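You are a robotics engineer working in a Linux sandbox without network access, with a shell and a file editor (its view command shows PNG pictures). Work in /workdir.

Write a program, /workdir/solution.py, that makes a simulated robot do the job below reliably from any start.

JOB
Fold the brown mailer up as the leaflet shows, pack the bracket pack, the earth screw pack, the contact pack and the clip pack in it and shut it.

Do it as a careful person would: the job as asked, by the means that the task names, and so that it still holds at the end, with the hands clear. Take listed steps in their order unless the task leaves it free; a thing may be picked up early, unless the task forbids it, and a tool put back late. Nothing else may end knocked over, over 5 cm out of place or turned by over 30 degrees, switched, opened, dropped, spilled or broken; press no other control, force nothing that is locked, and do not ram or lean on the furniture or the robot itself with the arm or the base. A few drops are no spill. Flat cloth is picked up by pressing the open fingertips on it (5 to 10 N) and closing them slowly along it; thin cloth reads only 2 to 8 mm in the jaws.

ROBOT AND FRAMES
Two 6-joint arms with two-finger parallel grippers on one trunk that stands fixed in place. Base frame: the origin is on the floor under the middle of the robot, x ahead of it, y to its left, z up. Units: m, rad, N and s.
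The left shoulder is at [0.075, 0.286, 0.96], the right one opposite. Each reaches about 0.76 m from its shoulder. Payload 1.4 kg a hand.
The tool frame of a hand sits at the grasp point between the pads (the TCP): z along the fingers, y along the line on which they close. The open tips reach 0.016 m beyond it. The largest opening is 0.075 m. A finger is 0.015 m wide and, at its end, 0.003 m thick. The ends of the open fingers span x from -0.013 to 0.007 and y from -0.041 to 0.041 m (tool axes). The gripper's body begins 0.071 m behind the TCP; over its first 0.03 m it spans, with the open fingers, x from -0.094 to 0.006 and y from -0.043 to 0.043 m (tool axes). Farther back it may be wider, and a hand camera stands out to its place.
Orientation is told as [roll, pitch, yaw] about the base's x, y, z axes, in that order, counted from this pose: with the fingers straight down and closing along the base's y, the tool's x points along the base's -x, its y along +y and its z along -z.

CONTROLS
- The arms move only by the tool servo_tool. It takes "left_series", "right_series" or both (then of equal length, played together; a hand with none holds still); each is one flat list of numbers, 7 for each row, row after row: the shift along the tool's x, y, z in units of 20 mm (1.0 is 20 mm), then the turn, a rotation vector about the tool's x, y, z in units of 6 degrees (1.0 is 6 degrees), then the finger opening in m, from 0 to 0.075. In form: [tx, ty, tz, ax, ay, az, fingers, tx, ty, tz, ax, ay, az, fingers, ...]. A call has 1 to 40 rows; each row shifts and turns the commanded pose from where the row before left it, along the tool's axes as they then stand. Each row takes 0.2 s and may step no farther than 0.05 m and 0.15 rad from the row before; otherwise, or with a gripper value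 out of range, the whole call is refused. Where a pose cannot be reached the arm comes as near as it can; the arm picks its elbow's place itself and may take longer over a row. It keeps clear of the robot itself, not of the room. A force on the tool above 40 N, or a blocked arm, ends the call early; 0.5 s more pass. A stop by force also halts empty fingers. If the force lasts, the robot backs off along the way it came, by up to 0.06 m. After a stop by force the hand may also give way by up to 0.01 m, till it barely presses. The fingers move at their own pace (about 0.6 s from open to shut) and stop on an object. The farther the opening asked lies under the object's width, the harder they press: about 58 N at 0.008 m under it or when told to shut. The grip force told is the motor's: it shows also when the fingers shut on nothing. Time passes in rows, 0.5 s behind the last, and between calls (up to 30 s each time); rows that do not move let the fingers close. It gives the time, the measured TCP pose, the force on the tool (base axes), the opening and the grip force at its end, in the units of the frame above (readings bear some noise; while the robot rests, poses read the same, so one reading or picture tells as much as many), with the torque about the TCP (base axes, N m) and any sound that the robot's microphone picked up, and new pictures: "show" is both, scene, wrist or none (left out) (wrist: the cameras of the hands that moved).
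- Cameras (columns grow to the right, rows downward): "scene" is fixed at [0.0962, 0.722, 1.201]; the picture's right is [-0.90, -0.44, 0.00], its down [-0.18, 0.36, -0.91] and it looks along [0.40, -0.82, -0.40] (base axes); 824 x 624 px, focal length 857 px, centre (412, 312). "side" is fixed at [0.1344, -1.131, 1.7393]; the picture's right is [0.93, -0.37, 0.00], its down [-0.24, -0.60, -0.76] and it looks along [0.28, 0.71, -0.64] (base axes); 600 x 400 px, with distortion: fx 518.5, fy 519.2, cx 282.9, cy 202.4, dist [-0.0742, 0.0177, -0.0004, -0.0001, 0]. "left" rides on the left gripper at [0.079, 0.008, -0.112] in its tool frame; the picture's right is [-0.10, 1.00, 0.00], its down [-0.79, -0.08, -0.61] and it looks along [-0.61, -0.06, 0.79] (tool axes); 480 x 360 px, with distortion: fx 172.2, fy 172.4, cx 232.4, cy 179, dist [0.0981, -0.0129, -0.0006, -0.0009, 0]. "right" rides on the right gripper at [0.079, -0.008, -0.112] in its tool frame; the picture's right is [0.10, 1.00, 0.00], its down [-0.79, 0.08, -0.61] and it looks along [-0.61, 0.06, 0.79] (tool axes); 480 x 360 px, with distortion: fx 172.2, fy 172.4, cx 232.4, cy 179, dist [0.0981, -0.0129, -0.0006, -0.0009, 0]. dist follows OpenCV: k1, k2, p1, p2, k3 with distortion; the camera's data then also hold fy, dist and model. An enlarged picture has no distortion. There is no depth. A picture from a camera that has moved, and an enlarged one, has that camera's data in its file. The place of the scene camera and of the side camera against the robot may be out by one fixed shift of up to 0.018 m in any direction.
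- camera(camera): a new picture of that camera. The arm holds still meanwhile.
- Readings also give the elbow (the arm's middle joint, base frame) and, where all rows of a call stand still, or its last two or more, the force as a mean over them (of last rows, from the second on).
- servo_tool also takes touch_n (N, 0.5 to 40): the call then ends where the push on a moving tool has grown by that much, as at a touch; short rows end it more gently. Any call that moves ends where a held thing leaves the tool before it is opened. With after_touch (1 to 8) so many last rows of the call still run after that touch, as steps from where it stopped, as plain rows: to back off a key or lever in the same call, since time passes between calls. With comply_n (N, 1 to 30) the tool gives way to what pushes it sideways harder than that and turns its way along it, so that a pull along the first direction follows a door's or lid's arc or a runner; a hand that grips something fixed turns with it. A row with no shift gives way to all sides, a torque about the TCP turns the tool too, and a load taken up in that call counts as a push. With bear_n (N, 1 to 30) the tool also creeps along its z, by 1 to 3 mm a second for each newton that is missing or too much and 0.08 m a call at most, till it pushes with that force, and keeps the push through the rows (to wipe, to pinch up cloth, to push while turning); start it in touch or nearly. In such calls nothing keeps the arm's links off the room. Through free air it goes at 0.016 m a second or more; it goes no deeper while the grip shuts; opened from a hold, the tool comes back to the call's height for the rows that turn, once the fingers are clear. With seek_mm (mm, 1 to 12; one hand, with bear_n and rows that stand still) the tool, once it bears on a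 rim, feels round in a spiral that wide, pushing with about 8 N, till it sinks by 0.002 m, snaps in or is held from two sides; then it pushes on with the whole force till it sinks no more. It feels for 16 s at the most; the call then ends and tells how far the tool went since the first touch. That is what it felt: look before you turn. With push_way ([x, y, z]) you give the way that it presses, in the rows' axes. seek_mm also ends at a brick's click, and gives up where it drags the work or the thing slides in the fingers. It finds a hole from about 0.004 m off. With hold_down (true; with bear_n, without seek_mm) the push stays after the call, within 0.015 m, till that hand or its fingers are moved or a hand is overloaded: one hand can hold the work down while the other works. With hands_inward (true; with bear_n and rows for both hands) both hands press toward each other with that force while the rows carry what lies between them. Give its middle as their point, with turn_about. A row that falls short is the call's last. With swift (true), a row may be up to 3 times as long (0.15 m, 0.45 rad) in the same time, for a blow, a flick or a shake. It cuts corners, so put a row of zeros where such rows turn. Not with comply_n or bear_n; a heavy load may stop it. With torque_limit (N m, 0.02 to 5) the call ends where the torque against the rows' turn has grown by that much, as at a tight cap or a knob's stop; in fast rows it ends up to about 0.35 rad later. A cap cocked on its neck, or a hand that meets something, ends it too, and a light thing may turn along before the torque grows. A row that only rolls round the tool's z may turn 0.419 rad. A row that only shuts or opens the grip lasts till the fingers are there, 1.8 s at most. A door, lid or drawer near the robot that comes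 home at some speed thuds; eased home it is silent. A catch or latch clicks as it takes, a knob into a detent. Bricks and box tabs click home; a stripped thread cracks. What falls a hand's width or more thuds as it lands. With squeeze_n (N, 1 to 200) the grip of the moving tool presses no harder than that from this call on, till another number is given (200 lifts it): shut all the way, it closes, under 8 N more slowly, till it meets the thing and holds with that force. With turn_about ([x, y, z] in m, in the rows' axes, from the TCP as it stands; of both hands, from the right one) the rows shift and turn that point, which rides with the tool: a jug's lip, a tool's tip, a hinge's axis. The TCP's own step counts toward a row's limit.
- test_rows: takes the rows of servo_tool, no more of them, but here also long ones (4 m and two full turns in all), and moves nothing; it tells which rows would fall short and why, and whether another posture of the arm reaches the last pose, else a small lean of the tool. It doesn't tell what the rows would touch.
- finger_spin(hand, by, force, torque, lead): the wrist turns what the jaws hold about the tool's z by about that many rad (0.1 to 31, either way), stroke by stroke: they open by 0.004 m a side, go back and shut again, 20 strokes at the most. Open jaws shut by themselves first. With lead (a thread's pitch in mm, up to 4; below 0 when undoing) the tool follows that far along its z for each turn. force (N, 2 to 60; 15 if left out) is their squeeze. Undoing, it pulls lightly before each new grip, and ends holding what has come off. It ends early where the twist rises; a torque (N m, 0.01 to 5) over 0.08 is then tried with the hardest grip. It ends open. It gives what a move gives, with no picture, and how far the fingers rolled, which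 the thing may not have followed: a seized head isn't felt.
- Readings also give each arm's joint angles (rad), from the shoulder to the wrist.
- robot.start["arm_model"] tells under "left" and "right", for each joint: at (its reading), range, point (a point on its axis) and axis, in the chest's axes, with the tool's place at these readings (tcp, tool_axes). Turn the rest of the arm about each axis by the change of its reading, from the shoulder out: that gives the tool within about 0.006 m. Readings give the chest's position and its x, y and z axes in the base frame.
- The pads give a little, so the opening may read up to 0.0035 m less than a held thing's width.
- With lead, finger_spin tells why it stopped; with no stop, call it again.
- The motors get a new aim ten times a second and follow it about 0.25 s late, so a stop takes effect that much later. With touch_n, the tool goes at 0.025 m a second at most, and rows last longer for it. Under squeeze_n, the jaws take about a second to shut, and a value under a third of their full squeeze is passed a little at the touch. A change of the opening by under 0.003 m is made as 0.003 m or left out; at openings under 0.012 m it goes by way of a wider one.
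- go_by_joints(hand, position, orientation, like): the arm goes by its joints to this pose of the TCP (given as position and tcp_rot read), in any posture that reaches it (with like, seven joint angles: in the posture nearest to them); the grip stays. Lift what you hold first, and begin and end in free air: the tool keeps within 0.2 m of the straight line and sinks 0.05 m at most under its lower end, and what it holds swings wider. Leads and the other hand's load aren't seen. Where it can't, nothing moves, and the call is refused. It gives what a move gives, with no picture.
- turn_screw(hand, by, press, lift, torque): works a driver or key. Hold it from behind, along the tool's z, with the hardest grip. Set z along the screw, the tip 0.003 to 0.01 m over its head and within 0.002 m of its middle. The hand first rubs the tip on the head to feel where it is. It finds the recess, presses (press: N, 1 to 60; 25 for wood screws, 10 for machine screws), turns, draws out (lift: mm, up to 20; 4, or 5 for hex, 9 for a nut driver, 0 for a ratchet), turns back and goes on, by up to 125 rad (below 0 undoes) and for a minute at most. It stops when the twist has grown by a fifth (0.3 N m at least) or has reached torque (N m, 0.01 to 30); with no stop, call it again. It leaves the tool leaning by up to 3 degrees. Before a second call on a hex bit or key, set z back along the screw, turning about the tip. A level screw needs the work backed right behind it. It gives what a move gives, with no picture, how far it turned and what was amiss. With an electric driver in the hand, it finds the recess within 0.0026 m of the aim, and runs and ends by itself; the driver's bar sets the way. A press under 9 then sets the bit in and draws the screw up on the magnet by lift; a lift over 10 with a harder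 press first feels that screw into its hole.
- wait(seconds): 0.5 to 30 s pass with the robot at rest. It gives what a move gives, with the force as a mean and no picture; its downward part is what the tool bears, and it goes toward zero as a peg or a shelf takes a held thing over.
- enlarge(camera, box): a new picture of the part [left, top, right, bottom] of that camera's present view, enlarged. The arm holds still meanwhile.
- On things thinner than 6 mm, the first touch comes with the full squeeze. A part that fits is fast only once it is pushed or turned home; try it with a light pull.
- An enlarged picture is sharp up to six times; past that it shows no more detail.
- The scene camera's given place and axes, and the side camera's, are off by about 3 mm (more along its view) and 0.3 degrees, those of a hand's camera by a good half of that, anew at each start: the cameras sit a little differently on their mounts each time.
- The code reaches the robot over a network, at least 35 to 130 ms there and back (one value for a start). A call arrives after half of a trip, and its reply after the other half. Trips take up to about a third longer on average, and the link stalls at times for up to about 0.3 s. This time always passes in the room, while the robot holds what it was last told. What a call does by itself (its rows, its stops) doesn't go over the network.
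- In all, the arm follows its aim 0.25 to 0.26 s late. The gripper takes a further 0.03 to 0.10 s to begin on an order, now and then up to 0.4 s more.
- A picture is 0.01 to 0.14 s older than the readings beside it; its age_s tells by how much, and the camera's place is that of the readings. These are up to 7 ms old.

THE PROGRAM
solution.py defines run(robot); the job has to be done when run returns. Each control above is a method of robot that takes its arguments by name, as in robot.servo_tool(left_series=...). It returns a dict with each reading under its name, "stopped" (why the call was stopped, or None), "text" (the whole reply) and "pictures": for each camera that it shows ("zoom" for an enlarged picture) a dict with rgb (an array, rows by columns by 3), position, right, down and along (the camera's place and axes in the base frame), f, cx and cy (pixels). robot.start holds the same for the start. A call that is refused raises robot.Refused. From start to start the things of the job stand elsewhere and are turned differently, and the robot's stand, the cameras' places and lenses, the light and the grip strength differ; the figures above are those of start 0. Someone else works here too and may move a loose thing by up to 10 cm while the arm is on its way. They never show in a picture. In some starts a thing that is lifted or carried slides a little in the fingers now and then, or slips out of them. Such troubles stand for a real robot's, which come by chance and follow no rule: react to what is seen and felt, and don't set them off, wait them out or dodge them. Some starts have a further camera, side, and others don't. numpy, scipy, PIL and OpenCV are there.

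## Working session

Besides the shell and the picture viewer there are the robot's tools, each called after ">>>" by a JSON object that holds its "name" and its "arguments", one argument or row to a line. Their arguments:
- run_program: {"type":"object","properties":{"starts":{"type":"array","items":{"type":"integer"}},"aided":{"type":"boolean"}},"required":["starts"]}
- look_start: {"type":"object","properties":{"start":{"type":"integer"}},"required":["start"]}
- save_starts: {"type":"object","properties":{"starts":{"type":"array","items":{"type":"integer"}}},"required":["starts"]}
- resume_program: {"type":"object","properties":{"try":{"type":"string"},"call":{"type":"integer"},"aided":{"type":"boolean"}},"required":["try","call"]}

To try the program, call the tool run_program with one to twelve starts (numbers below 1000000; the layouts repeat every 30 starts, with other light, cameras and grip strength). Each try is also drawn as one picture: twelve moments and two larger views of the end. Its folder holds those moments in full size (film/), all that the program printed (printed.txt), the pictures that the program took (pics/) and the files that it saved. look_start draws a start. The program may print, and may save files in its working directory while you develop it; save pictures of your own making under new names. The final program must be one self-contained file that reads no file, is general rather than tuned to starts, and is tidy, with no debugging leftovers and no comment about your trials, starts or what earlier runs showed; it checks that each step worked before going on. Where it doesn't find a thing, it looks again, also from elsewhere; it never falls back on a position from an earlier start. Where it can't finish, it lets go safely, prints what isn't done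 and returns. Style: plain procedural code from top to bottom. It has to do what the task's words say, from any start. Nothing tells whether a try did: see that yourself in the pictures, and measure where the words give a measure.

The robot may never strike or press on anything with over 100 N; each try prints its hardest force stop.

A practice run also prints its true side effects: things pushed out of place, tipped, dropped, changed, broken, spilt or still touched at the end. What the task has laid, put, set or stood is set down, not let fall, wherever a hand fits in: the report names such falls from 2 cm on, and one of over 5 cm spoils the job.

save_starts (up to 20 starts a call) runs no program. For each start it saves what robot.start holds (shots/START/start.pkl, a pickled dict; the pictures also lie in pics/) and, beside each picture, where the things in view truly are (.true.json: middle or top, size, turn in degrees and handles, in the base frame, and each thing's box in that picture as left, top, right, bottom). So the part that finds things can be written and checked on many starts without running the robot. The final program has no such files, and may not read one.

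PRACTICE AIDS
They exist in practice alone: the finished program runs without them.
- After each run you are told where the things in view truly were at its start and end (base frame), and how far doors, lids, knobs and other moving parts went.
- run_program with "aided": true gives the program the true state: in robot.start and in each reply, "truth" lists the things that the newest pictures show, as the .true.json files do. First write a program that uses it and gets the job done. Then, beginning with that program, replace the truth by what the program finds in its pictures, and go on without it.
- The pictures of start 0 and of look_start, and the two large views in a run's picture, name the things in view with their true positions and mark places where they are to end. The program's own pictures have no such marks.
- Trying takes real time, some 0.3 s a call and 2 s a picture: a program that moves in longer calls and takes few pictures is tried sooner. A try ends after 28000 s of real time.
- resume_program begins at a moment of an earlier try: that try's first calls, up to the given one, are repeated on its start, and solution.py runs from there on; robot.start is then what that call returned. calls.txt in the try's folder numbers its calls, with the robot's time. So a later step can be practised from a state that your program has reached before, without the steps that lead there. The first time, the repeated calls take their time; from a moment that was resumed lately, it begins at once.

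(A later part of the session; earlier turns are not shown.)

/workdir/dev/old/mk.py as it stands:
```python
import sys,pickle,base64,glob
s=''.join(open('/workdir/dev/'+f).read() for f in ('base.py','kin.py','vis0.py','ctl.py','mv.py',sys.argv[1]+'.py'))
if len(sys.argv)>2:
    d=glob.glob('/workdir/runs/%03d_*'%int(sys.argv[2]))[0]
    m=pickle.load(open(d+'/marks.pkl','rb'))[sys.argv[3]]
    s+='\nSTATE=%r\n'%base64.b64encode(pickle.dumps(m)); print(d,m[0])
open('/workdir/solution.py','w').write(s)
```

```bash
cd /workdir; ls; wc -l src/*
```

```text
dev
pics
runs
shots
solution.py
src
src_052
src_054
src_060
src_061
src_062
src_ctx8
start0
  231 src/a_model.py
  347 src/b_see.py
  246 src/c_move.py
  366 src/d_pack.py
  578 src/e_fold.py
  177 src/f_lid.py
   39 src/g_run.py
 1984 total
```

```bash
cd /workdir; cat src/d_pack.py
```

```text
# ---------------------------------------------------------------- the packs
# For each pack: the hand that takes it, its hues (degrees), the strength of colour that tells it from the rest,
# its size (mm) and its slot in the mailer (x, y, yaw).
# A grip is (turn, pitch, roll): the way that the hand faces against the pack's length, and how it leans.

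PACKS = {'bracket pack': dict(hand='left', hues=(205, 235), strength=0.2, size=(110, 40, 24), slot=(30, 0, -90)),
         'earth screw pack': dict(hand='left', hues=(120, 160), strength=0.2, size=(55, 40, 18), slot=(-19, 49, 0)),
         'contact pack': dict(hand='right', hues=(14, 27), strength=0.55, size=(58, 36, 20), slot=(-19, -1, 0)),
         'clip pack': dict(hand='right', hues=(-12, 11), strength=0.42, size=(52, 38, 18), slot=(-19, -50, 0))}
PLACE = {}
WORK_WIDTH = 0.3
WATCHING, INSIDE, FROM_ABOVE = ((-50, 250, 170), (-30, -20, -20)), ((-40, 70, 180), (0, -8, -40)), ((-22, 5, 130), (0, -10, -85))
VIEWS = (((0.275, 0.2, 0.995), (0, 0, 0)), ((0.32, 0.37, 0.96), (0, -12, -5)), ((0.38, 0.08, 0.88), (0, -10, -30)),
         ((0.39, 0.17, 0.85), (-25, 0, 0)), ((0.36, 0.05, 0.84), (-10, 15, -80)), ((0.44, 0.08, 0.85), (0, -35, -10)))


def rim(name, place):
    """Points round the top of a pack that lies at this place."""
    ring = [(u, v, 1) for u in np.linspace(-0.5, 0.5, 11) for v in np.linspace(-0.5, 0.5, 5) if 0.5 in (abs(u), abs(v))]
    return np.multiply(ring, PACKS[name]['size']) / 1000 @ rz(place[2]).T + (*place[:2], TABLE)


def obstacles(but=None, mailer=True):
    R, t = map(np.array, zip(*frames(X).values()))
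    clouds = [rim(name, place) for name, place in PLACE.items() if name != but]
    return np.vstack(clouds + [placed(R, t, EDGE_PANEL, EDGE_POINT), placed(R, t, INNER_PANEL, INNER_POINT)] * mailer)


def spot_pack(name):
    """Notes where the latest picture shows a pack on the table, and gives how much of its outline is seen."""
    for pixels in blobs(G['view'], PACKS[name]['hues'], PACKS[name]['strength']):
        place, misfit, clear = fit_block(G['view'], pixels, PACKS[name]['size'])
        if misfit < 1.5 + 0.04 * np.ptp(pixels, axis=0).max() and 0.1 < place[0] < 0.8 and abs(place[1]) < 0.72:
            yaw = PLACE.get(name, place)[2]
            PLACE[name] = np.array([*place[:2], yaw + wrapped(place[2] - yaw, 180)])
            return clear + 0.01
    return 0


def is_packed(name):
    """Whether the latest picture shows this pack inside the mailer's walls."""
    pixels = np.argwhere(coloured(G['view'], PACKS[name]['hues'], PACKS[name]['strength']))[:, ::-1]
    return (np.abs(to_box(on_level(G['view'], pixels, TABLE + 0.018))[:, :2]) < (60, 97)).all(1).sum() > 36


def find_pack(name):
    h = PACKS[name]['hand']
    for hand, view in ((h, VIEWS[1]), (h, VIEWS[0]), (h, ((0.3, 0.42, 0.95), (0, 0, 25))), (OTHER[h], VIEWS[0])):
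        if hand != h:
            park(h)
        reach(hand, *swing(hand, fixed(hand, *view)))
        look(hand, spread=0)
        if hand != h:
            park(hand)
        if spot_pack(name):
            return
    raise Stuck(f'the {name} is not seen')


def survey():
    """Finds the blank, the packs and the table's edge. The blank, seen from many sides, tells the arms' errors."""
    go_both({h: [(aim(h)[0] + (0, 0, 0.03), *fixed(h, (0, 0, 0))[1:]), parked(h)] for h in HANDS})
    fronts, best = [], {}
    for h in HANDS:
        for view in VIEWS:
            reach(h, fixed(h, *view))
            if not look(h, **({} if fronts else dict(spread=0.25, turn=177))):
                continue
            if view == VIEWS[0] or not fronts:
                fronts.append(table_front(G['view']))
            for name in PACKS:
                if spot_pack(name):
                    quality = spot_pack(name) / np.linalg.norm(where(h)[0] - (*PLACE[name][:2], TABLE - 0.1))
                    best[name] = max(best.get(name, (0,)), (quality, *PLACE[name]))
        park(h)
    if not fronts:
        raise Stuck('the mailer is not seen')
    G['front'] = max(fronts)
    PLACE.update({name: np.array(found[1:]) for name, found in best.items()})
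    for name in PACKS.keys() - best.keys():
        find_pack(name)
        park(PACKS[name]['hand'])


def is_long(name):
    return PACKS[name]['size'][0] > 100


def jaw_span(name, grip):
    return PACKS[name]['size'][0 if grip[0] % 180 else 1] / 1000


def at_pack(name, place, grip, gap=None, lift=0.0, back=0.0):
    """The waypoint that has a pack at this place between the fingertips, gap (m) wider than it or else shut on it."""
    turn, pitch, roll = grip
    R = rz(place[2] + turn) @ rx(roll) @ ry(pitch) @ DOWN
    low = (PACKS[name]['size'][2] - 11 + lift + 3 * abs(sin(pitch))) / 1000 + 0.25 * jaw_span(name, grip) * abs(sin(roll))
    w = 0.0 if gap is None else min(OPEN, jaw_span(name, grip) + gap)
    return np.array([*place[:2], TABLE + low]) - R @ (-0.003, 0, 0.014 + back / 1000), R, w, NO_PUSH


def grip_ease(name, place, grip, points):
    return ease(PACKS[name]['hand'], [at_pack(name, place, grip, 0.02, *way) for way in ((20, 70), (0, 35), (0, 0), (35, 0))], points)


def easiest_grip(name, grips, points):
    scores = [grip_ease(name, PLACE[name], grip, points) for grip in grips]
    costs = [0.025 * abs(roll) + 0.003 * abs(pitch + 12) + 0.15 * bool(turn % 180) for turn, pitch, roll in grips]
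    return grips[np.argmax(np.subtract(scores, costs) + 9 * np.greater(scores, 0))] if max(scores, default=0) > 0 else None


def holds_pack(name, grip):
    return abs(opening(PACKS[name]['hand']) - jaw_span(name, grip)) < 0.007


def still_held(name, grip):
    """Tells whether the pack is in the fingers, and else lifts the empty hand clear."""
    h = PACKS[name]['hand']
    if holds_pack(name, grip):
        return True
    p, R = where(h)
    go(h, (p, R, min(OPEN, max(opening(h), 0.04) + 0.012), NO_PUSH), still=2)
    go(h, (p - 0.05 * R[:, 2] + (0, 0, 0.06), R, ARM[h]['w'], NO_PUSH))
    return False


def lift_pack(name, grip, gap):
    """Comes down round a pack, closes on it and lifts it a little. Tells whether it is held."""
    h, place = PACKS[name]['hand'], PLACE[name]
    reach(h, at_pack(name, place, grip, gap, 0, 40))
    reach(h, at_pack(name, place, grip, gap), step=0.012, tolerance=0.002)
    go(h, at_pack(name, place, grip), still=6, squeeze_n=14)
    if holds_pack(name, grip):
        go(h, at_pack(name, place, grip, None, 15), at_pack(name, place, grip, None, 32), step=0.012)
    note('lifted', h)
    return still_held(name, grip)


def take_pack(name, grips):
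    """Takes a pack, after a close look has shown it where it was expected. Gives the grip, or None if none fits."""
    h = PACKS[name]['hand']
    for _ in range(7):
        grip, was = easiest_grip(name, grips, obstacles(but=name)), PLACE[name]
        if grip is None:
            return None
        reach(h, *swing(h, at_pack(name, was, grip, 0.02, 60, 70)), at_pack(name, was, grip, 0.02, 20, 70))
        look(h, spread=0)
        clear = spot_pack(name)
        note(f'{name} {grip} {clear:.2f} {PLACE[name] - was}', h)
        if not clear:
            find_pack(name)
        elif clear > 0.7 and np.linalg.norm((PLACE[name] - was) / (0.015, 0.015, 15)) < 1 and lift_pack(name, grip, 0.02):
            return grip
    raise Stuck(f'the {name} could not be taken')


def carry_pack(name, grip, waypoints, step=0.025, tolerance=1.0):
    """Carries the pack on, and tells whether it is still held."""
    for _ in range(2):
        if reach(PACKS[name]['hand'], *waypoints, step=step, tolerance=tolerance, resumes=0) or not holds_pack(name, grip):
            break
        waypoints = waypoints[-1:]
    return still_held(name, grip)


def release_pack(name, entry, place, grip, lift=0.0):
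    """Lowers the pack at entry, slides it on to its place and lets it go once it is down. Tells whether it was held till then."""
    h = PACKS[name]['hand']
    above = at_pack(name, entry, grip, None, lift + 28 * (not grip[2]), 28 * bool(grip[2]))
    path = [at_pack(name, at, grip, None, lift + up) for at, up in ((entry, 3), (place, 2), (place, -2))]
    for _ in range(3):
        if not carry_pack(name, grip, [above], 0.015, 0.002):
            return False
        ran = go(h, *path, step=0.006, resumes=0)
        note('down', h)
        # A hand that got through its rows and is still high bears on another pack.
        if where(h)[0][2] - path[-1][0][2] < (0.03 if ran else 0.012):
            go(h, at_pack(name, place, grip, 0.005, lift - 1), still=3)
            go(h, at_pack(name, place, grip, 0.005, lift, 25), at_pack(name, place, grip, 0.005, lift + 40, 70), step=0.015)
            return True
        if not still_held(name, grip):
            return False
        park(OTHER[h])
    raise Stuck(f'the {name} could not be set down')


def packing_grips(name):
    return [(turn, pitch, 0) for turn in (0, 180) for pitch in ((0, -12) if is_long(name) else (-22,))]


def in_the_way(name):
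    return (SIDE[PACKS[name]['hand']] * rim(name, PLACE[name])[:, 1]).min() < WORK_WIDTH


def free_place(name, grip):
    """A place beside the work where the pack can be set down from this grip and taken again for packing."""
    g, points = SIDE[PACKS[name]['hand']], obstacles(but=name)
    places = [(x, g * y, yaw) for x in np.arange(0.33, 0.5, 0.03) for y in (0.34, 0.38, 0.42, 0.46) for yaw in range(0, 360, 45)]
    places.sort(key=lambda p: np.linalg.norm(np.subtract(p[:2], PLACE[name][:2])) + 0.3 * abs(sin(p[2])))
    for place in places:
        edge = rim(name, place)
        if (edge[:, 0].min() > G['front'] + 0.025 and np.abs(edge[:, 1]).min() > WORK_WIDTH + 0.012
                and cdist(edge[:, :2], points[:, :2]).min() > 0.04 and grip_ease(name, place, grip, points) > 0.5
                and max(grip_ease(name, place, again, points) for again in packing_grips(name)) > 0.7):
            return np.array(place)
    return None


def set_aside(name):
    """Moves a pack to a free place beside the work; tells whether it did."""
    h = PACKS[name]['hand']
    grips = [(turn, pitch, roll) for turn in range(0, 360, 180 if is_long(name) else 90) for pitch in (30, 15, 0, -22, -40) for roll in (0, -12, 12)]
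    for _ in range(4):
        grip = easiest_grip(name, grips, obstacles(but=name))
        if grip is None or free_place(name, grip) is None:
            return False
        grip = take_pack(name, grips)
        if grip is None:
            return False
        place = free_place(name, grip)
        moved = place is not None
        place = place if moved else PLACE[name]
        if carry_pack(name, grip, swing(h, at_pack(name, place, grip, None, 32))) and release_pack(name, place, place, grip):
            PLACE[name] = place
            if moved:
                return True
        else:
            find_pack(name)
    return False


def nudge(name):
    """Slides a pack that no grip fits towards the hand's best reach, with the shut fingertips pressed on it."""
    h, points = PACKS[name]['hand'], obstacles(but=name)

    def stroke(R):
        start = np.r_[PLACE[name][:2], TABLE + PACKS[name]['size'][2] / 1000] - R @ tip(h, 0, 0)
        way = np.r_[(0.4, 0.4 * SIDE[h]) - PLACE[name][:2], 0]
        way /= np.linalg.norm(way)
        return [(start + along * way + (0, 0, up), R, 0.0, force * (0.3 * np.r_[way, 0] - (0, 0, 1, 0)))
                for along, up, force in ((0, 0.07, 0), (0, 0.012, 0), (0, 0, 0), (0, 0, 6), (0.07, 0, 6), (0.07, 0, 0), (0.07, 0.07, 0))]

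    turns = [ry(pitch) @ rz(yaw) @ DOWN for pitch in (0, 25, -25) for yaw in range(0, 360, 45)]
    R = max(turns, key=lambda R: ease(h, stroke(R), points))
    if ease(h, stroke(R), points) > 0:
        reach(h, *swing(h, stroke(R)[0]))
        look(h, spread=0)
        was = PLACE[name]
        if spot_pack(name) and np.linalg.norm((PLACE[name] - was)[:2]) < 0.02:
            reach(h, stroke(R)[1], tolerance=0.002)
            go(h, *stroke(R)[2:], step=0.008)
            note('nudged', h)
    find_pack(name)


def clear_work_area():
    for h in HANDS:
        names = [name for name, pack in PACKS.items() if pack['hand'] == h]
        for name in sorted(names, key=lambda name: -abs(PLACE[name][1])) * 2:
            if in_the_way(name):
                set_aside(name)
        park(h)


def seen_inside(name):
    for view in (INSIDE, FROM_ABOVE):
        peek(PACKS[name]['hand'], *view)
        if is_packed(name):
            return True
    return False


def has_moved(h):
    """Looks at the mailer with this free hand, and tells whether it stands elsewhere than before."""
    was = X[:2].copy()
    if not look(h):
        peek(h, *WATCHING)
    return np.linalg.norm(X[:2] - was) > 0.012


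def in_mailer(name, x, y):
    """The place of a pack that lies, turned as in its slot, at this point of the box frame."""
    return np.array([*to_world((x, y, 0))[:2], np.degrees(X[2]) + PACKS[name]['slot'][2]])


def set_in_slot(name, grip):
    """Sets the pack down in its slot and slides it back, out of the tuck flap's way."""
    x, y, _ = PACKS[name]['slot']
    slide, lift = (2, 7) if is_long(name) else (10, 3)
    return release_pack(name, in_mailer(name, x, y), in_mailer(name, x + slide, y), grip, lift)


def put_in(name, pitch):
    """Carries the pack in low, lifts it over the side wall and sets it down. Tells whether it was held all the way."""
    h, (x, y, _) = PACKS[name]['hand'], PACKS[name]['slot']
    grip = (0, pitch, 25 * is_long(name))
    low = swing(h, at_pack(name, in_mailer(name, -15, SIDE[h] * 250), grip, None, 36))
    for _ in range(3):
        if not carry_pack(name, grip, low + [at_pack(name, in_mailer(name, -15, SIDE[h] * 195), grip, None, 78)]):
            return False
        low = []
        if has_moved(OTHER[h]):
            continue
        if not carry_pack(name, grip, [at_pack(name, in_mailer(name, min(x, -5), y), grip, None, 78)]):
            return False
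        if not has_moved(OTHER[h]):
            return set_in_slot(name, grip)
    raise Stuck('the mailer does not stay in one place')


def between_walls(waypoint):
    """Whether the fingers, from their tips up to the walls' tops, are within the mailer's walls."""
    p, R, w, _ = waypoint
    corners = [(x, g * (500 * w + y), z) for x, y, z in ((-5, 3, 15), (4, 3, 15), (-50, 15, -38), (6, 15, -38)) for g in (1, -1)]
    return (np.abs(to_box(p + np.array(corners) / 1000 @ R.T)[:, :2]) < (61, 96)).all()


def lay_again(name, gap=0.012):
    """Takes up a pack that has slipped into the mailer, if the fingers fit beside it, and sets it down in its slot."""
    h = PACKS[name]['hand']
    for _ in range(3):
        peek(h, *FROM_ABOVE)
        if not spot_pack(name):
            return
        grips = [(turn, pitch, roll) for turn in range(0, 360, 180 if is_long(name) else 90) for pitch in (0, -12, -22) for roll in (0, -8, 8, -16, 16)]
        points = obstacles(but=name)
        grip = easiest_grip(name, [grip for grip in grips if between_walls(at_pack(name, PLACE[name], grip, gap))], points[points[:, 2] > TABLE + 0.09])
        note(f'again {grip}', h)
        if grip is None:
            return
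        reach(h, *swing(h, at_pack(name, PLACE[name], grip, gap, 30, 70)))
        if lift_pack(name, grip, gap):
            turn = grip[0] + 180 * round((PLACE[name][2] - in_mailer(name, 0, 0)[2]) / 180)
            if set_in_slot(name, (turn, grip[1], 25 if is_long(name) else grip[2])):
                return


def pack_in(name):
    h = PACKS[name]['hand']
    for _ in range(7):
        reach(h, *swing(h, spot(h, (-70, 240, 170), (0, -10, -30), OPEN)))
        grip = take_pack(name, packing_grips(name))
        if grip is None:
            if not set_aside(name):
                nudge(name)
            continue
        if not put_in(name, grip[1]) and seen_inside(name):
            lay_again(name)
        if seen_inside(name):
            del PLACE[name]
            return
        find_pack(name)
    raise Stuck(f'the {name} is not in the mailer')


def pack_all():
    for h in HANDS:
        peek(OTHER[h], *WATCHING)
        peek(h, *INSIDE)
        for name, pack in PACKS.items():
            if pack['hand'] == h:
                pack_in(name)
    park('left')
    park('right')
```

```bash
cd /workdir; cat /tmp/m20.py; cat dev/final.py; cat dev/mk.py
```

```text
__name__='x'
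exec(open('/tmp/m18.py').read())
src=open('/tmp/clr.py').read().split('\n'); exec('\n'.join(src[1:21])+'\n    return out\n' if 'return out' not in '\n'.join(src[19:21]) else '\n'.join(src[1:21]))
reset(.2,(.42,0,5),F); G['minw']=.009
PLACE.update({'bracket pack':np.array([.42,.38,0]),'earth screw pack':np.array([.38,.46,0]),'contact pack':np.array([.4,-.36,30]),'clip pack':np.array([.36,-.45,0])})
do('pack',pack_all); do('wings',fold_wings); report(); show(100)
reset(.2,(.42,0,5),{**F,'lid':-8,'tuck flap':55}); C=cloud(['lid','tuck flap','left lid wing','right lid wing','front wall','left wall top','right wall top'])
def cl(h,wp): return min((round(v[0]),k) for k,v in clear(h,wp,C).items() if k!='table')
for v in (INSIDE,FROM_ABOVE,((10,40,140),(-5,-5,-70))): print(v,[cl(h,spot(h,*v,OPEN)) for h in HANDS])
_lp=lift_pack
def lift_pack(n,g,gap):
    h=PACKS[n]['hand']; print('   grip',g,cl(h,at_pack(n,PLACE[n],g,gap)),cl(h,at_pack(n,PLACE[n],g,gap,30,70)),end=' '); return _lp(n,g,gap)
_rp=release_pack
def release_pack(n,e,p,g,lift): 
    print('slot',g,cl(PACKS[n]['hand'],at_pack(n,p,g,.005,lift)),end=' '); return _rp(n,e,p,g,lift)
for n,pts in (('bracket pack',[(-20,0,0),(-32,20,0),(0,38,10),(15,0,180)]),('earth screw pack',[(-19,49,0),(-19,62,15),(-19,75,0),(-10,66,90),(-10,60,135)]),('clip pack',[(-19,-50,0),(-19,-75,180),(-15,-62,-20)])):
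    for x,y,a in pts:
        PLACE.clear(); PLACE[n]=in_mailer(n,x,y)+(0,0,a); print(n,x,y,a,end=''); do('again',lay_again,n); print(); report(); park(PACKS[n]['hand']); ST.clear()
# builds the tidy solution.py
import glob,re,ast,sys
s=''.join(open(f).read() for f in sorted(glob.glob('/workdir/src/[a-y]_*.py')))
s='\n'.join(l for l in s.split('\n') if not re.match(r'\s*(note|mark)\(',l) and not l.endswith('# dev'))
ast.parse(s); assert 'note(' not in s and 'mark(' not in s
open(sys.argv[1] if len(sys.argv)>1 else '/workdir/solution.py','w').write(s)
print(len(s.split('\n')),'lines')
# mk.py FIRST:LAST [run mark]   or   mk.py EXP [run mark]
import sys,pickle,base64,glob
s=''.join(open(f).read() for f in sorted(glob.glob('/workdir/src/[a-y]_*.py'))+['/workdir/dev/dbg.py'])
if ':' in sys.argv[1]: s+='\ndef run(robot): run_steps(robot,%r,%r)\n'%tuple(sys.argv[1].split(':'))
else: s+=open('/workdir/dev/'+sys.argv[1]+'.py').read()
if len(sys.argv)>2:
    d=(glob.glob('/workdir/runs/%03d_*'%int(sys.argv[2])) if sys.argv[2].isdigit() else glob.glob('/workdir/runs/'+sys.argv[2]))[0]
    m=pickle.load(open(d+'/marks.pkl','rb'))[sys.argv[3]]
    s+='\nSTATE=%r\n'%base64.b64encode(pickle.dumps(m)); print(d,m[0])
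open('/workdir/solution.py','w').write(s)
```

```bash
cd /workdir; cp runs/062_start120/solution.py solution.py; cat src/a_model.py src/c_move.py
```

```text
import re

import cv2
import numpy as np
from scipy.optimize import least_squares
from scipy.spatial.distance import cdist
from scipy.spatial.transform import Rotation

HANDS = ('left', 'right')
SIDE = {'left': 1, 'right': -1}
OTHER = {'left': 'right', 'right': 'left'}
DOWN = np.diag([-1.0, 1.0, -1.0])
TABLE = 0.740
TABLE_DEPTH = 0.55
OPEN = 0.075
G = {}
ARM = {}


class Stuck(Exception):
    """A step could not be done."""


# ---------------------------------------------------------------- geometry

def cos(deg):
    return np.cos(np.radians(deg))


def sin(deg):
    return np.sin(np.radians(deg))


def expr(v):
    return cv2.Rodrigues(np.asarray(v, float))[0]


def logr(R):
    return Rotation.from_matrix(R).as_rotvec()


def rx(deg):
    return expr([np.radians(deg), 0, 0])


def ry(deg):
    return expr([0, np.radians(deg), 0])


def rz(deg):
    return expr([0, 0, np.radians(deg)])


def wrapped(deg, period=360):
    return (deg + period / 2) % period - period / 2


def square(M):
    u, _, v = np.linalg.svd(np.array(M, float).T)
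    return u @ v


# ---------------------------------------------------------------- the mailer
# Box frame, in mm: origin under the middle of the base, x towards the lid, y to the left.

def rect(x0, x1, y0, y1):
    return [(x0, y0), (x1, y0), (x1, y1), (x0, y1)]


def die_cut():
    """Each panel of the flat blank: parent, point and axis of its crease, outline."""
    tuck = [(244.2, 87), (282, 87), (293, 84), (301, 76), (304, 65)]
    cut = {'base': (None, (0, 0), (0, 0, 1), rect(-61.5, 61.5, -103.2, 103.2)),
           'front wall': ('base', (-61.5, 0), (0, 1, 0), rect(-124.6, -61.5, -100, 100)),
           'back wall': ('base', (61.5, 0), (0, -1, 0), rect(61.5, 124.6, -100, 100)),
           'lid': ('back wall', (124.6, 0), (0, -1, 0), rect(124.6, 244.2, -92.3, 92.3)),
           'tuck flap': ('lid', (244.2, 0), (0, -1, 0), tuck + [(x, -y) for x, y in tuck[::-1]])}
    ear = [(65.5, 100), (122.8, 100), (121, 134), (107.5, 156.8), (69, 156.8), (65.5, 153)]
    wing = [(127, 92.2), (131, 106), (141, 120), (158, 133.5), (180, 146), (220.5, 146), (238.5, 92.2)]
    for h, g in SIDE.items():
        for name, parent, y0, outline in (
                ('front ear', 'front wall', 100, [(-x, y) for x, y in ear]),
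                ('back ear', 'back wall', 100, ear),
                ('outer wall', 'base', 103.2, rect(-63.5, 63.5, 103.2, 166.3)),
                ('wall top', h + ' outer wall', 166.3, rect(-59.5, 59.5, 166.3, 173)),
                ('inner wall', h + ' wall top', 173, [(-59.5, 173), (59.5, 173), (56, 233.5), (-56, 233.5)]),
                ('lid wing', 'lid', 92.2, wing)):
            cut[h + ' ' + name] = (parent, (0, g * y0), (g, 0, 0), [(x, g * y) for x, y in outline])
    return cut


PANELS = die_cut()

# The estimate X (covariance G['cov']): the base's x, y and yaw, the angle of each crease, and for each
# arm its joint offsets, its shift, its camera's mount and the slack left at its latest picture.
BOX = [0, 1, 2]
CREASE = {name: 2 + i for i, name in enumerate(PANELS) if i}
FIRST = {h: 19 + 21 * i for i, h in enumerate(HANDS)}
ARM_SIGMA = np.repeat([0.035, 0.035, 0.012, 0.0012, 0.003, 0.0006, 0.002], 3)
X = np.zeros(61)


def frames(x):
    """For each panel the rotation and shift that take its flat mid-plane (m) to the base frame."""
    out = {'base': (expr([0, 0, x[2]]), np.array([x[0], x[1], TABLE + 0.0015]))}
    for name, i in CREASE.items():
        parent, point, axis, _ = PANELS[name]
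        R, t = out[parent]
        Q, c = expr(np.multiply(axis, x[i])), np.array([*point, 0]) / 1000
        out[name] = R @ Q, t + R @ (c - Q @ c)
    return out


def angle(name):
    return np.degrees(X[CREASE[name]])


def box_axes():
    return expr([0, 0, X[2]])


def to_world(xyz):
    return np.array([X[0], X[1], TABLE]) + box_axes() @ xyz / 1000


def to_box(p):
    return (p - [X[0], X[1], TABLE]) @ box_axes() * 1000


# ---------------------------------------------------------------- the arms

JOINTS = [0, 1, 3, 4, 5, 6]
STIFFNESS = np.array([80, 80, 80, 10, 10, 10.0])
LAG = np.array([8, 27, 16, 24, 21, 15]) * 1e-3
PLAY = np.array([3, 2, 1, 3, 2.5, 3]) * 1e-3


def load_arms(start):
    chest = np.array(start['chest position'])
    for h in HANDS:
        m = start['arm_model'][h]
        axis = np.array(m['axis'])[JOINTS]
        ARM[h] = dict(at=np.array(m['at'])[JOINTS], range=np.array(m['range'])[JOINTS],
                      point=np.array(m['point'])[JOINTS] + chest, tcp=np.array(m['tcp']) + chest,
                      axis=axis / np.linalg.norm(axis, axis=1)[:, None], R=square(m['tool_axes']))


def fk(h, q, more=False):
    """Tool pose at these joint angles; with more, also the Jacobian and the joints' places."""
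    a = ARM[h]
    R, t, axes, points = np.eye(3), np.zeros(3), [], []
    for w, c, d in zip(a['axis'], a['point'], q - a['at']):
        axes.append(R @ w)
        points.append(R @ c + t)
        Q = expr(w * d)
        R, t = R @ Q, t + R @ (c - Q @ c)
    p = R @ a['tcp'] + t
    if not more:
        return p, R @ a['R']
    axes, points = np.array(axes), np.array(points)
    return p, R @ a['R'], np.vstack([np.cross(axes, p - points).T, axes.T]), points


def ik(h, p, R, q, spare=0.0):
    """Joint angles near q for a tool pose, keeping spare rad off the joints' ends, and how far they fall short."""
    low, high = ARM[h]['range'].T + spare * np.array([[1, 1, 5, 1, 1, 1], [-1] * 6])
    q = np.clip(q, low, high)
    for _ in range(60):
        p0, R0, J, _ = fk(h, q, True)
        e = np.r_[p - p0, 0.1 * logr(R @ R0.T)]
        J[3:] *= 0.1
        pull = J.T @ e
        J[:, ((q <= low) & (pull < 0)) | ((q >= high) & (pull > 0))] = 0
        d = np.linalg.solve(J.T @ J + (1e-6 + 0.01 * e @ e) * np.eye(6), J.T @ e)
        q = np.clip(q + d / max(1, np.abs(d).max() / 0.3), low, high)
        if np.abs(d).max() < 2e-5:
            break
    return q, np.linalg.norm(e)


def read(h):
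    r = G['last']
    return np.array(r[h + '_position'], float), Rotation.from_euler('xyz', r[h + '_tcp_rot']).as_matrix() @ DOWN


def motor(h):
    return ik(h, *read(h), np.array(G['last'][h + '_joint angles'])[JOINTS])[0]


def opening(h):
    return min(OPEN, G['last'][h + '_gripper_width'])


def true_pose(h, q, x=X):
    """Where the tool really is at these motor angles."""
    e = x[FIRST[h]:]
    p, R = fk(h, q + e[:6] - PLAY * ARM[h]['way'])
    return p + e[6:9] + e[15:18], expr(e[18:21]) @ R


def motor_for(h, p, R, q):
    e = X[FIRST[h]:]
    slack = e[:6] - PLAY * ARM[h]['way']
    q, short = ik(h, p - e[6:9] - e[15:18], expr(-e[18:21]) @ R, q + slack, 0.07)
    return q - slack, short


def where(h):
    return true_pose(h, motor(h))


def aim(h):
    return true_pose(h, ARM[h]['q'])


def call(name, **args):
    reply = getattr(G['robot'], name)(**args)
    G['last'].update(reply)
    G['clicks'] = G.get('clicks', 0) + sum(line.count('click') for line in reply['text'].splitlines() if 'heard' in line)
    return reply


def begin(robot):
    G.update(robot=robot, last=dict(robot.start))
    load_arms(robot.start)
    X[:] = 0
    X[0] = 0.4
    G['cov'] = np.diag(np.r_[0.1, 0.1, 1.0, [0.003] * 16, ARM_SIGMA, ARM_SIGMA] ** 2)
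    for h, a in ARM.items():
        a.update(cmd=read(h), sure=False, q=motor(h), home=motor(h), way=np.zeros(6), bias=np.zeros(6), lag=LAG, load=np.zeros(6), push=np.zeros(4),
                 w=min(OPEN, robot.start[h + '_gripper_width']))


# ---------------------------------------------------------------- moving
# A waypoint is (position, rotation, opening, push). The push is a force (N, base axes) at a fingertip,
# followed by that tip's place across the tool; it is made by aiming the soft joints beyond the pose.

NO_PUSH = np.zeros(4)


def between(a, b, n):
    turn = logr(a[1].T @ b[1])
    return [(a[0] + (b[0] - a[0]) * i / n, a[1] @ expr(turn * i / n)) for i in range(1, n + 1)]


def steps_between(a, b, step, turn):
    return int(np.ceil(max(np.linalg.norm(b[0] - a[0]) / step, np.linalg.norm(logr(a[1].T @ b[1])) / turn, 1)))


def send(commands, resumes=3, **options):
    """Plays each hand's list of commanded (position, rotation, opening). Tells whether it ran to its end.

    Card that slides between the fingers also counts as a thing leaving the tool; such a stop is passed over."""
    rows, poses = {h: [] for h in commands}, {h: [ARM[h]['cmd']] for h in commands}
    for i in range(max(map(len, commands.values()))):
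        goal = {h: c[min(i, len(c) - 1)] for h, c in commands.items()}
        n = max(steps_between(poses[h][-1], goal[h], 0.048, 0.145) for h in commands)
        for h in commands:
            for p, R in between(poses[h][-1], goal[h], n):
                p0, R0 = poses[h][-1][:2]
                rows[h].append([*((p - p0) @ R0 / 0.02), *(logr(R0.T @ R) / np.radians(6)), goal[h][2]])
                poses[h].append((p, R, goal[h][2]))
    for i in range(0, len(rows[h]), 40):
        reply = call('servo_tool', **{h + '_series': np.ravel(rows[h][i:i + 40]).tolist() for h in commands}, **options)
        if reply['stopped'] or 'out of reach' in reply['text'] or 'short by' in reply['text']:
            G['stop'] = reply['text']  # dev
            slid = re.search(r'in row (\d+).*left the tool', reply['text'])
            rest = slid and {h: poses[h][i + int(slid[1]):] if h in commands else [(*ARM[h]['cmd'], ARM[h]['w'])] for h in HANDS}
            for h in HANDS if reply['stopped'] else commands:
                ARM[h].update(cmd=read(h), sure=False)
            if slid and resumes:
                return send(rest, resumes - 1)
            for h in commands:
                ARM[h].update(q=motor(h), way=np.zeros(6), load=np.zeros(6), push=NO_PUSH)
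            return False
        for h in commands:
            ARM[h]['cmd'] = poses[h][i:i + 41][-1][:2]
    return True


def command(h):
    """The pose to ask for, so that the arm gets to its aim against its friction and pushes as wanted."""
    a = ARM[h]
    _, R, J, _ = fk(h, a['q'], True)
    force = a['push'][:3]
    torque = J.T @ np.r_[force, np.cross(R @ (-0.002, a['push'][3], 0.016), force)]
    return (*fk(h, a['q'] + a['lag'] * a['way'] + a['bias'] + a['load'] + torque / STIFFNESS), a['w'])


def plan(h, waypoints, step, turn, unload=False):
    a = ARM[h]
    path, last = [], (*aim(h), a['w'], a['push'])
    for b in waypoints:
        n = max(steps_between(last, b, step, turn), int(np.ceil(np.linalg.norm(b[3] - last[3]) / 4)))
        path += [(p, R, b[2], last[3] + (b[3] - last[3]) * (i + 1) / n) for i, (p, R) in enumerate(between(last, b, n))]
        last = b
    commands, load = [], a['load']
    for i, (p, R, w, push) in enumerate(path):
        q = motor_for(h, p, R, a['q'])[0]
        G['short'] = max(G.get('short', 0), np.linalg.norm(true_pose(h, q)[0] - p))  # dev
        a.update(way=np.clip(a['way'] + (q - a['q']) / 0.003, -1, 1), q=q, w=w, push=push)
        if unload:
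            a['load'] = load * (1 - (i + 1) / len(path))
        commands.append(command(h))
    return commands


def go(h, *waypoints, step=0.03, turn=0.13, unload=False, still=0, **options):
    commands = plan(h, waypoints, step, turn, unload)
    return send({h: commands + commands[-1:] * still}, **options)


def go_both(waypoints, step=0.03, turn=0.13, **options):
    return send({h: plan(h, w, step, turn) for h, w in waypoints.items()}, **options)


def settle_command(h):
    """A stop resets the commanded pose; a move by the joints, in free air, makes it known again."""
    p, R = ARM[h]['cmd']
    try:
        call('go_by_joints', hand=h, position=p.tolist(), like=G['last'][h + '_joint angles'],
             orientation=Rotation.from_matrix(R @ DOWN).as_euler('xyz').tolist())
        ARM[h].update(sure=True, bias=np.zeros(6))
    except G['robot'].Refused:
        pass


def learn(h):
    """Learns from where the tool has come to rest, in free air, how far each joint trails its command."""
    a = ARM[h]
    error = np.clip(a['q'] - motor(h), -0.015, 0.015) * (np.abs(a['way']) > 0.9)
    a['bias'] = np.clip(a['bias'] + 0.3 * error, -0.015, 0.015)
    a['lag'] = np.clip(a['lag'] + 0.3 * error * a['way'], 0.3 * LAG, 1.7 * LAG)


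def reach(h, *waypoints, step=0.03, tolerance=1.0, **options):
    """Goes through free air and eases in at the last waypoint, to within tolerance (m) if it can."""
    a = ARM[h]
    if not a['sure'] and go(h, waypoints[0], step=step, **options):
        settle_command(h)
    commands = plan(h, waypoints, step, 0.13)
    before = commands[-2] if len(commands) > 1 else a['cmd']
    ease = between(before, commands[-1], 10)
    if not send({h: commands[:-1] + [(*ease[i], a['w']) for i in (5, 8, 9, 9)]}, **options):
        return False
    learn(h)
    for _ in range(4):
        if np.linalg.norm(where(h)[0] - aim(h)[0]) < tolerance:
            break
        error = a['q'] - motor(h)
        a['way'] = np.where(np.abs(error) > 0.003, np.sign(error), a['way'])
        send({h: [command(h)] * 2})
        learn(h)
    return True


def take_up(h, limit):
    """Aims the joints farther by what they have fallen behind under a load, adding up to limit newtons in all."""
    a = ARM[h]
    load = a['load'] + 0.7 * (a['q'] - motor(h))
    J = fk(h, a['q'], True)[2][:3]
    force = np.linalg.norm(np.linalg.solve(J / STIFFNESS @ J.T, J @ load))
    a['load'] = load * min(1, limit / (force + 1e-6))
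    G['force'] = force  # dev


def follow(h, waypoints, limit=6, step=0.015, tries=1):
    """Goes from waypoint to waypoint against a load, adding up to limit newtons to keep to them."""
    for waypoint in waypoints:
        for _ in range(tries):
            if not go(h, waypoint, step=step):
                return False
            take_up(h, limit)
            note('follow %.1f' % G['force'], h)
            if np.linalg.norm(where(h)[0] - aim(h)[0]) < 0.004:
                break
    return True


def lean(h, roll, pitch, yaw):
    """A tool rotation told in the box frame for the left hand; the right hand's is its mirror image."""
    return box_axes() @ rx(SIDE[h] * roll) @ ry(pitch) @ rz(SIDE[h] * yaw) @ DOWN


def pitched(h, pitch, roll, yaw):
    """Like lean, but the hand is rolled sideways first and then pitched."""
    return box_axes() @ ry(pitch) @ rx(SIDE[h] * roll) @ rz(SIDE[h] * yaw) @ DOWN


def tip(h, finger, w):
    return np.array([-0.002, SIDE[h] * finger * (w / 2 + 0.0015), 0.015])


def spot(h, xyz, turn, w=0.0, finger=0, push=(0, 0, 0)):
    """The waypoint that puts a fingertip (finger 1 or -1; 0 is midway) at xyz, mirrored for the right hand."""
    mirror = np.array([1, SIDE[h], 1])
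    R = turn if np.ndim(turn) == 2 else lean(h, *turn)
    t = tip(h, finger, w)
    corner = 0.004 * abs(R[2, 0]) + 0.0015 * abs(R[2, 1])
    return to_world(mirror * xyz) + (0, 0, corner) - R @ t, R, w, np.r_[box_axes() @ (mirror * push), t[1]]


def tip_place(h, finger=0):
    p, R = where(h)
    return to_box(p + R @ tip(h, finger, G['last'][h + '_gripper_width'])) * (1, SIDE[h], 1)


def press(h, xy, turn, w=0.0, force=22, above=80):
    """Holds the card down on the table."""
    reach(h, spot(h, (*xy, above), turn, w), spot(h, (*xy, 14), turn, w), tolerance=0.003)
    go(h, spot(h, (*xy, 1), turn, w), step=0.004)
    ARM[h]['q'] = motor(h)
    go(h, (*aim(h), w, np.array([0, 0, -force, 0])))


def let_go(h, back=0.06, up=0.0):
    (p, R), w = aim(h), ARM[h]['w']
    go(h, (p, R, w, NO_PUSH), (p + (0, 0, 0.012), R, w, NO_PUSH), (p - back * R[:, 2] + (0, 0, 0.012 + up), R, w, NO_PUSH))


def fixed(h, xyz, turn=(0, 0, 0)):
    """A waypoint told in the base frame for the left hand, with open fingers."""
    g = SIDE[h]
    return np.multiply(xyz, (1, g, 1)), rx(g * turn[0]) @ ry(turn[1]) @ rz(g * turn[2]) @ DOWN, OPEN, NO_PUSH


def parked(h):
    return fixed(h, (0.3, 0.36, 0.98))


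def swing(h, waypoint):
    """Waypoints along the straight line to this one, on which the hand turns the way that its joints allow."""
    p, q = aim(h)[0], ARM[h]['q']
    goal = motor_for(h, *waypoint[:2], ARM[h]['home'])[0]
    return [(p + s * (waypoint[0] - p), true_pose(h, q + s * (goal - q))[1], *waypoint[2:]) for s in (0.25, 0.5, 0.75)] + [waypoint]


def park(h):
    go(h, *swing(h, parked(h)))


def peek(h, xyz=(-50, 170, 130), turn=(-15, -10, -30)):
    """Looks at the mailer, which may have shifted, from this place; failing that, from farther off."""
    disturb(6, 3)
    for place, way in ((xyz, turn), ((-70, 190, 200), (-20, -25, -25)), ((-110, 200, 280), (0, -15, -20))):
        reach(h, *swing(h, spot(h, place, way, OPEN)))
        if look(h):
            return
    raise Stuck('the mailer is not seen in the shape expected')


# Balls (x, y, z and radius in mm, tool axes) that cover the hand with its camera, and each of its fingers.
HAND_BALLS = [(86, 0, -123, 24), (-44, 0, -120, 32), (-44, 0, -180, 40)] + [(x, y, -80, 24) for x in (-15, -73) for y in (-26, 26)]
FINGER_BALLS = [(-2, 2, 10, 5), (-10, 4, -8, 11), (-28, 10, -42, 22)]


def room(waypoint, points):
    """How far (m) the hand stays from these points, the robot's body, the table, the wall and the leaflet's corner."""
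    p, R, w, _ = waypoint
    balls = np.array(HAND_BALLS + [(x, g * (y + 500 * w), z, r) for x, y, z, r in FINGER_BALLS for g in (1, -1)]) / 1000
    centres = p + balls[:, :3] @ R.T
    x, y, z = centres.T
    wall = G['front'] + TABLE_DEPTH
    gaps = [cdist(centres, points).min(1), np.linalg.norm(np.maximum([x - 0.17, np.abs(y) - 0.46, np.abs(z - 0.85) - 0.04], 0), axis=0),
            np.where(balls[:, 3] > 0.02, z - TABLE, 1), wall - x, np.maximum(wall - 0.17 + 0.25 * (z - TABLE) - x, y + 0.12)]
    return (np.min(gaps, 0) - balls[:, 3]).min()


def ease(h, waypoints, points):
    """1 where the hand gets through these waypoints with room and joint travel to spare; 0 or less where it doesn't."""
    low, high = ARM[h]['range'].T
    q, least = ARM[h]['home'], min(1, min(room(waypoint, points) for waypoint in waypoints) / 0.012)
    for p, R, _, _ in waypoints:
        if least > -1:
            q, short = motor_for(h, p, R, q)
            least = min(least, ((np.minimum(q - low, high - q) - (0, 0, 0.3, 0, 0, 0)).min() - 0.06) / 0.25 - 100 * short)
    return least
```

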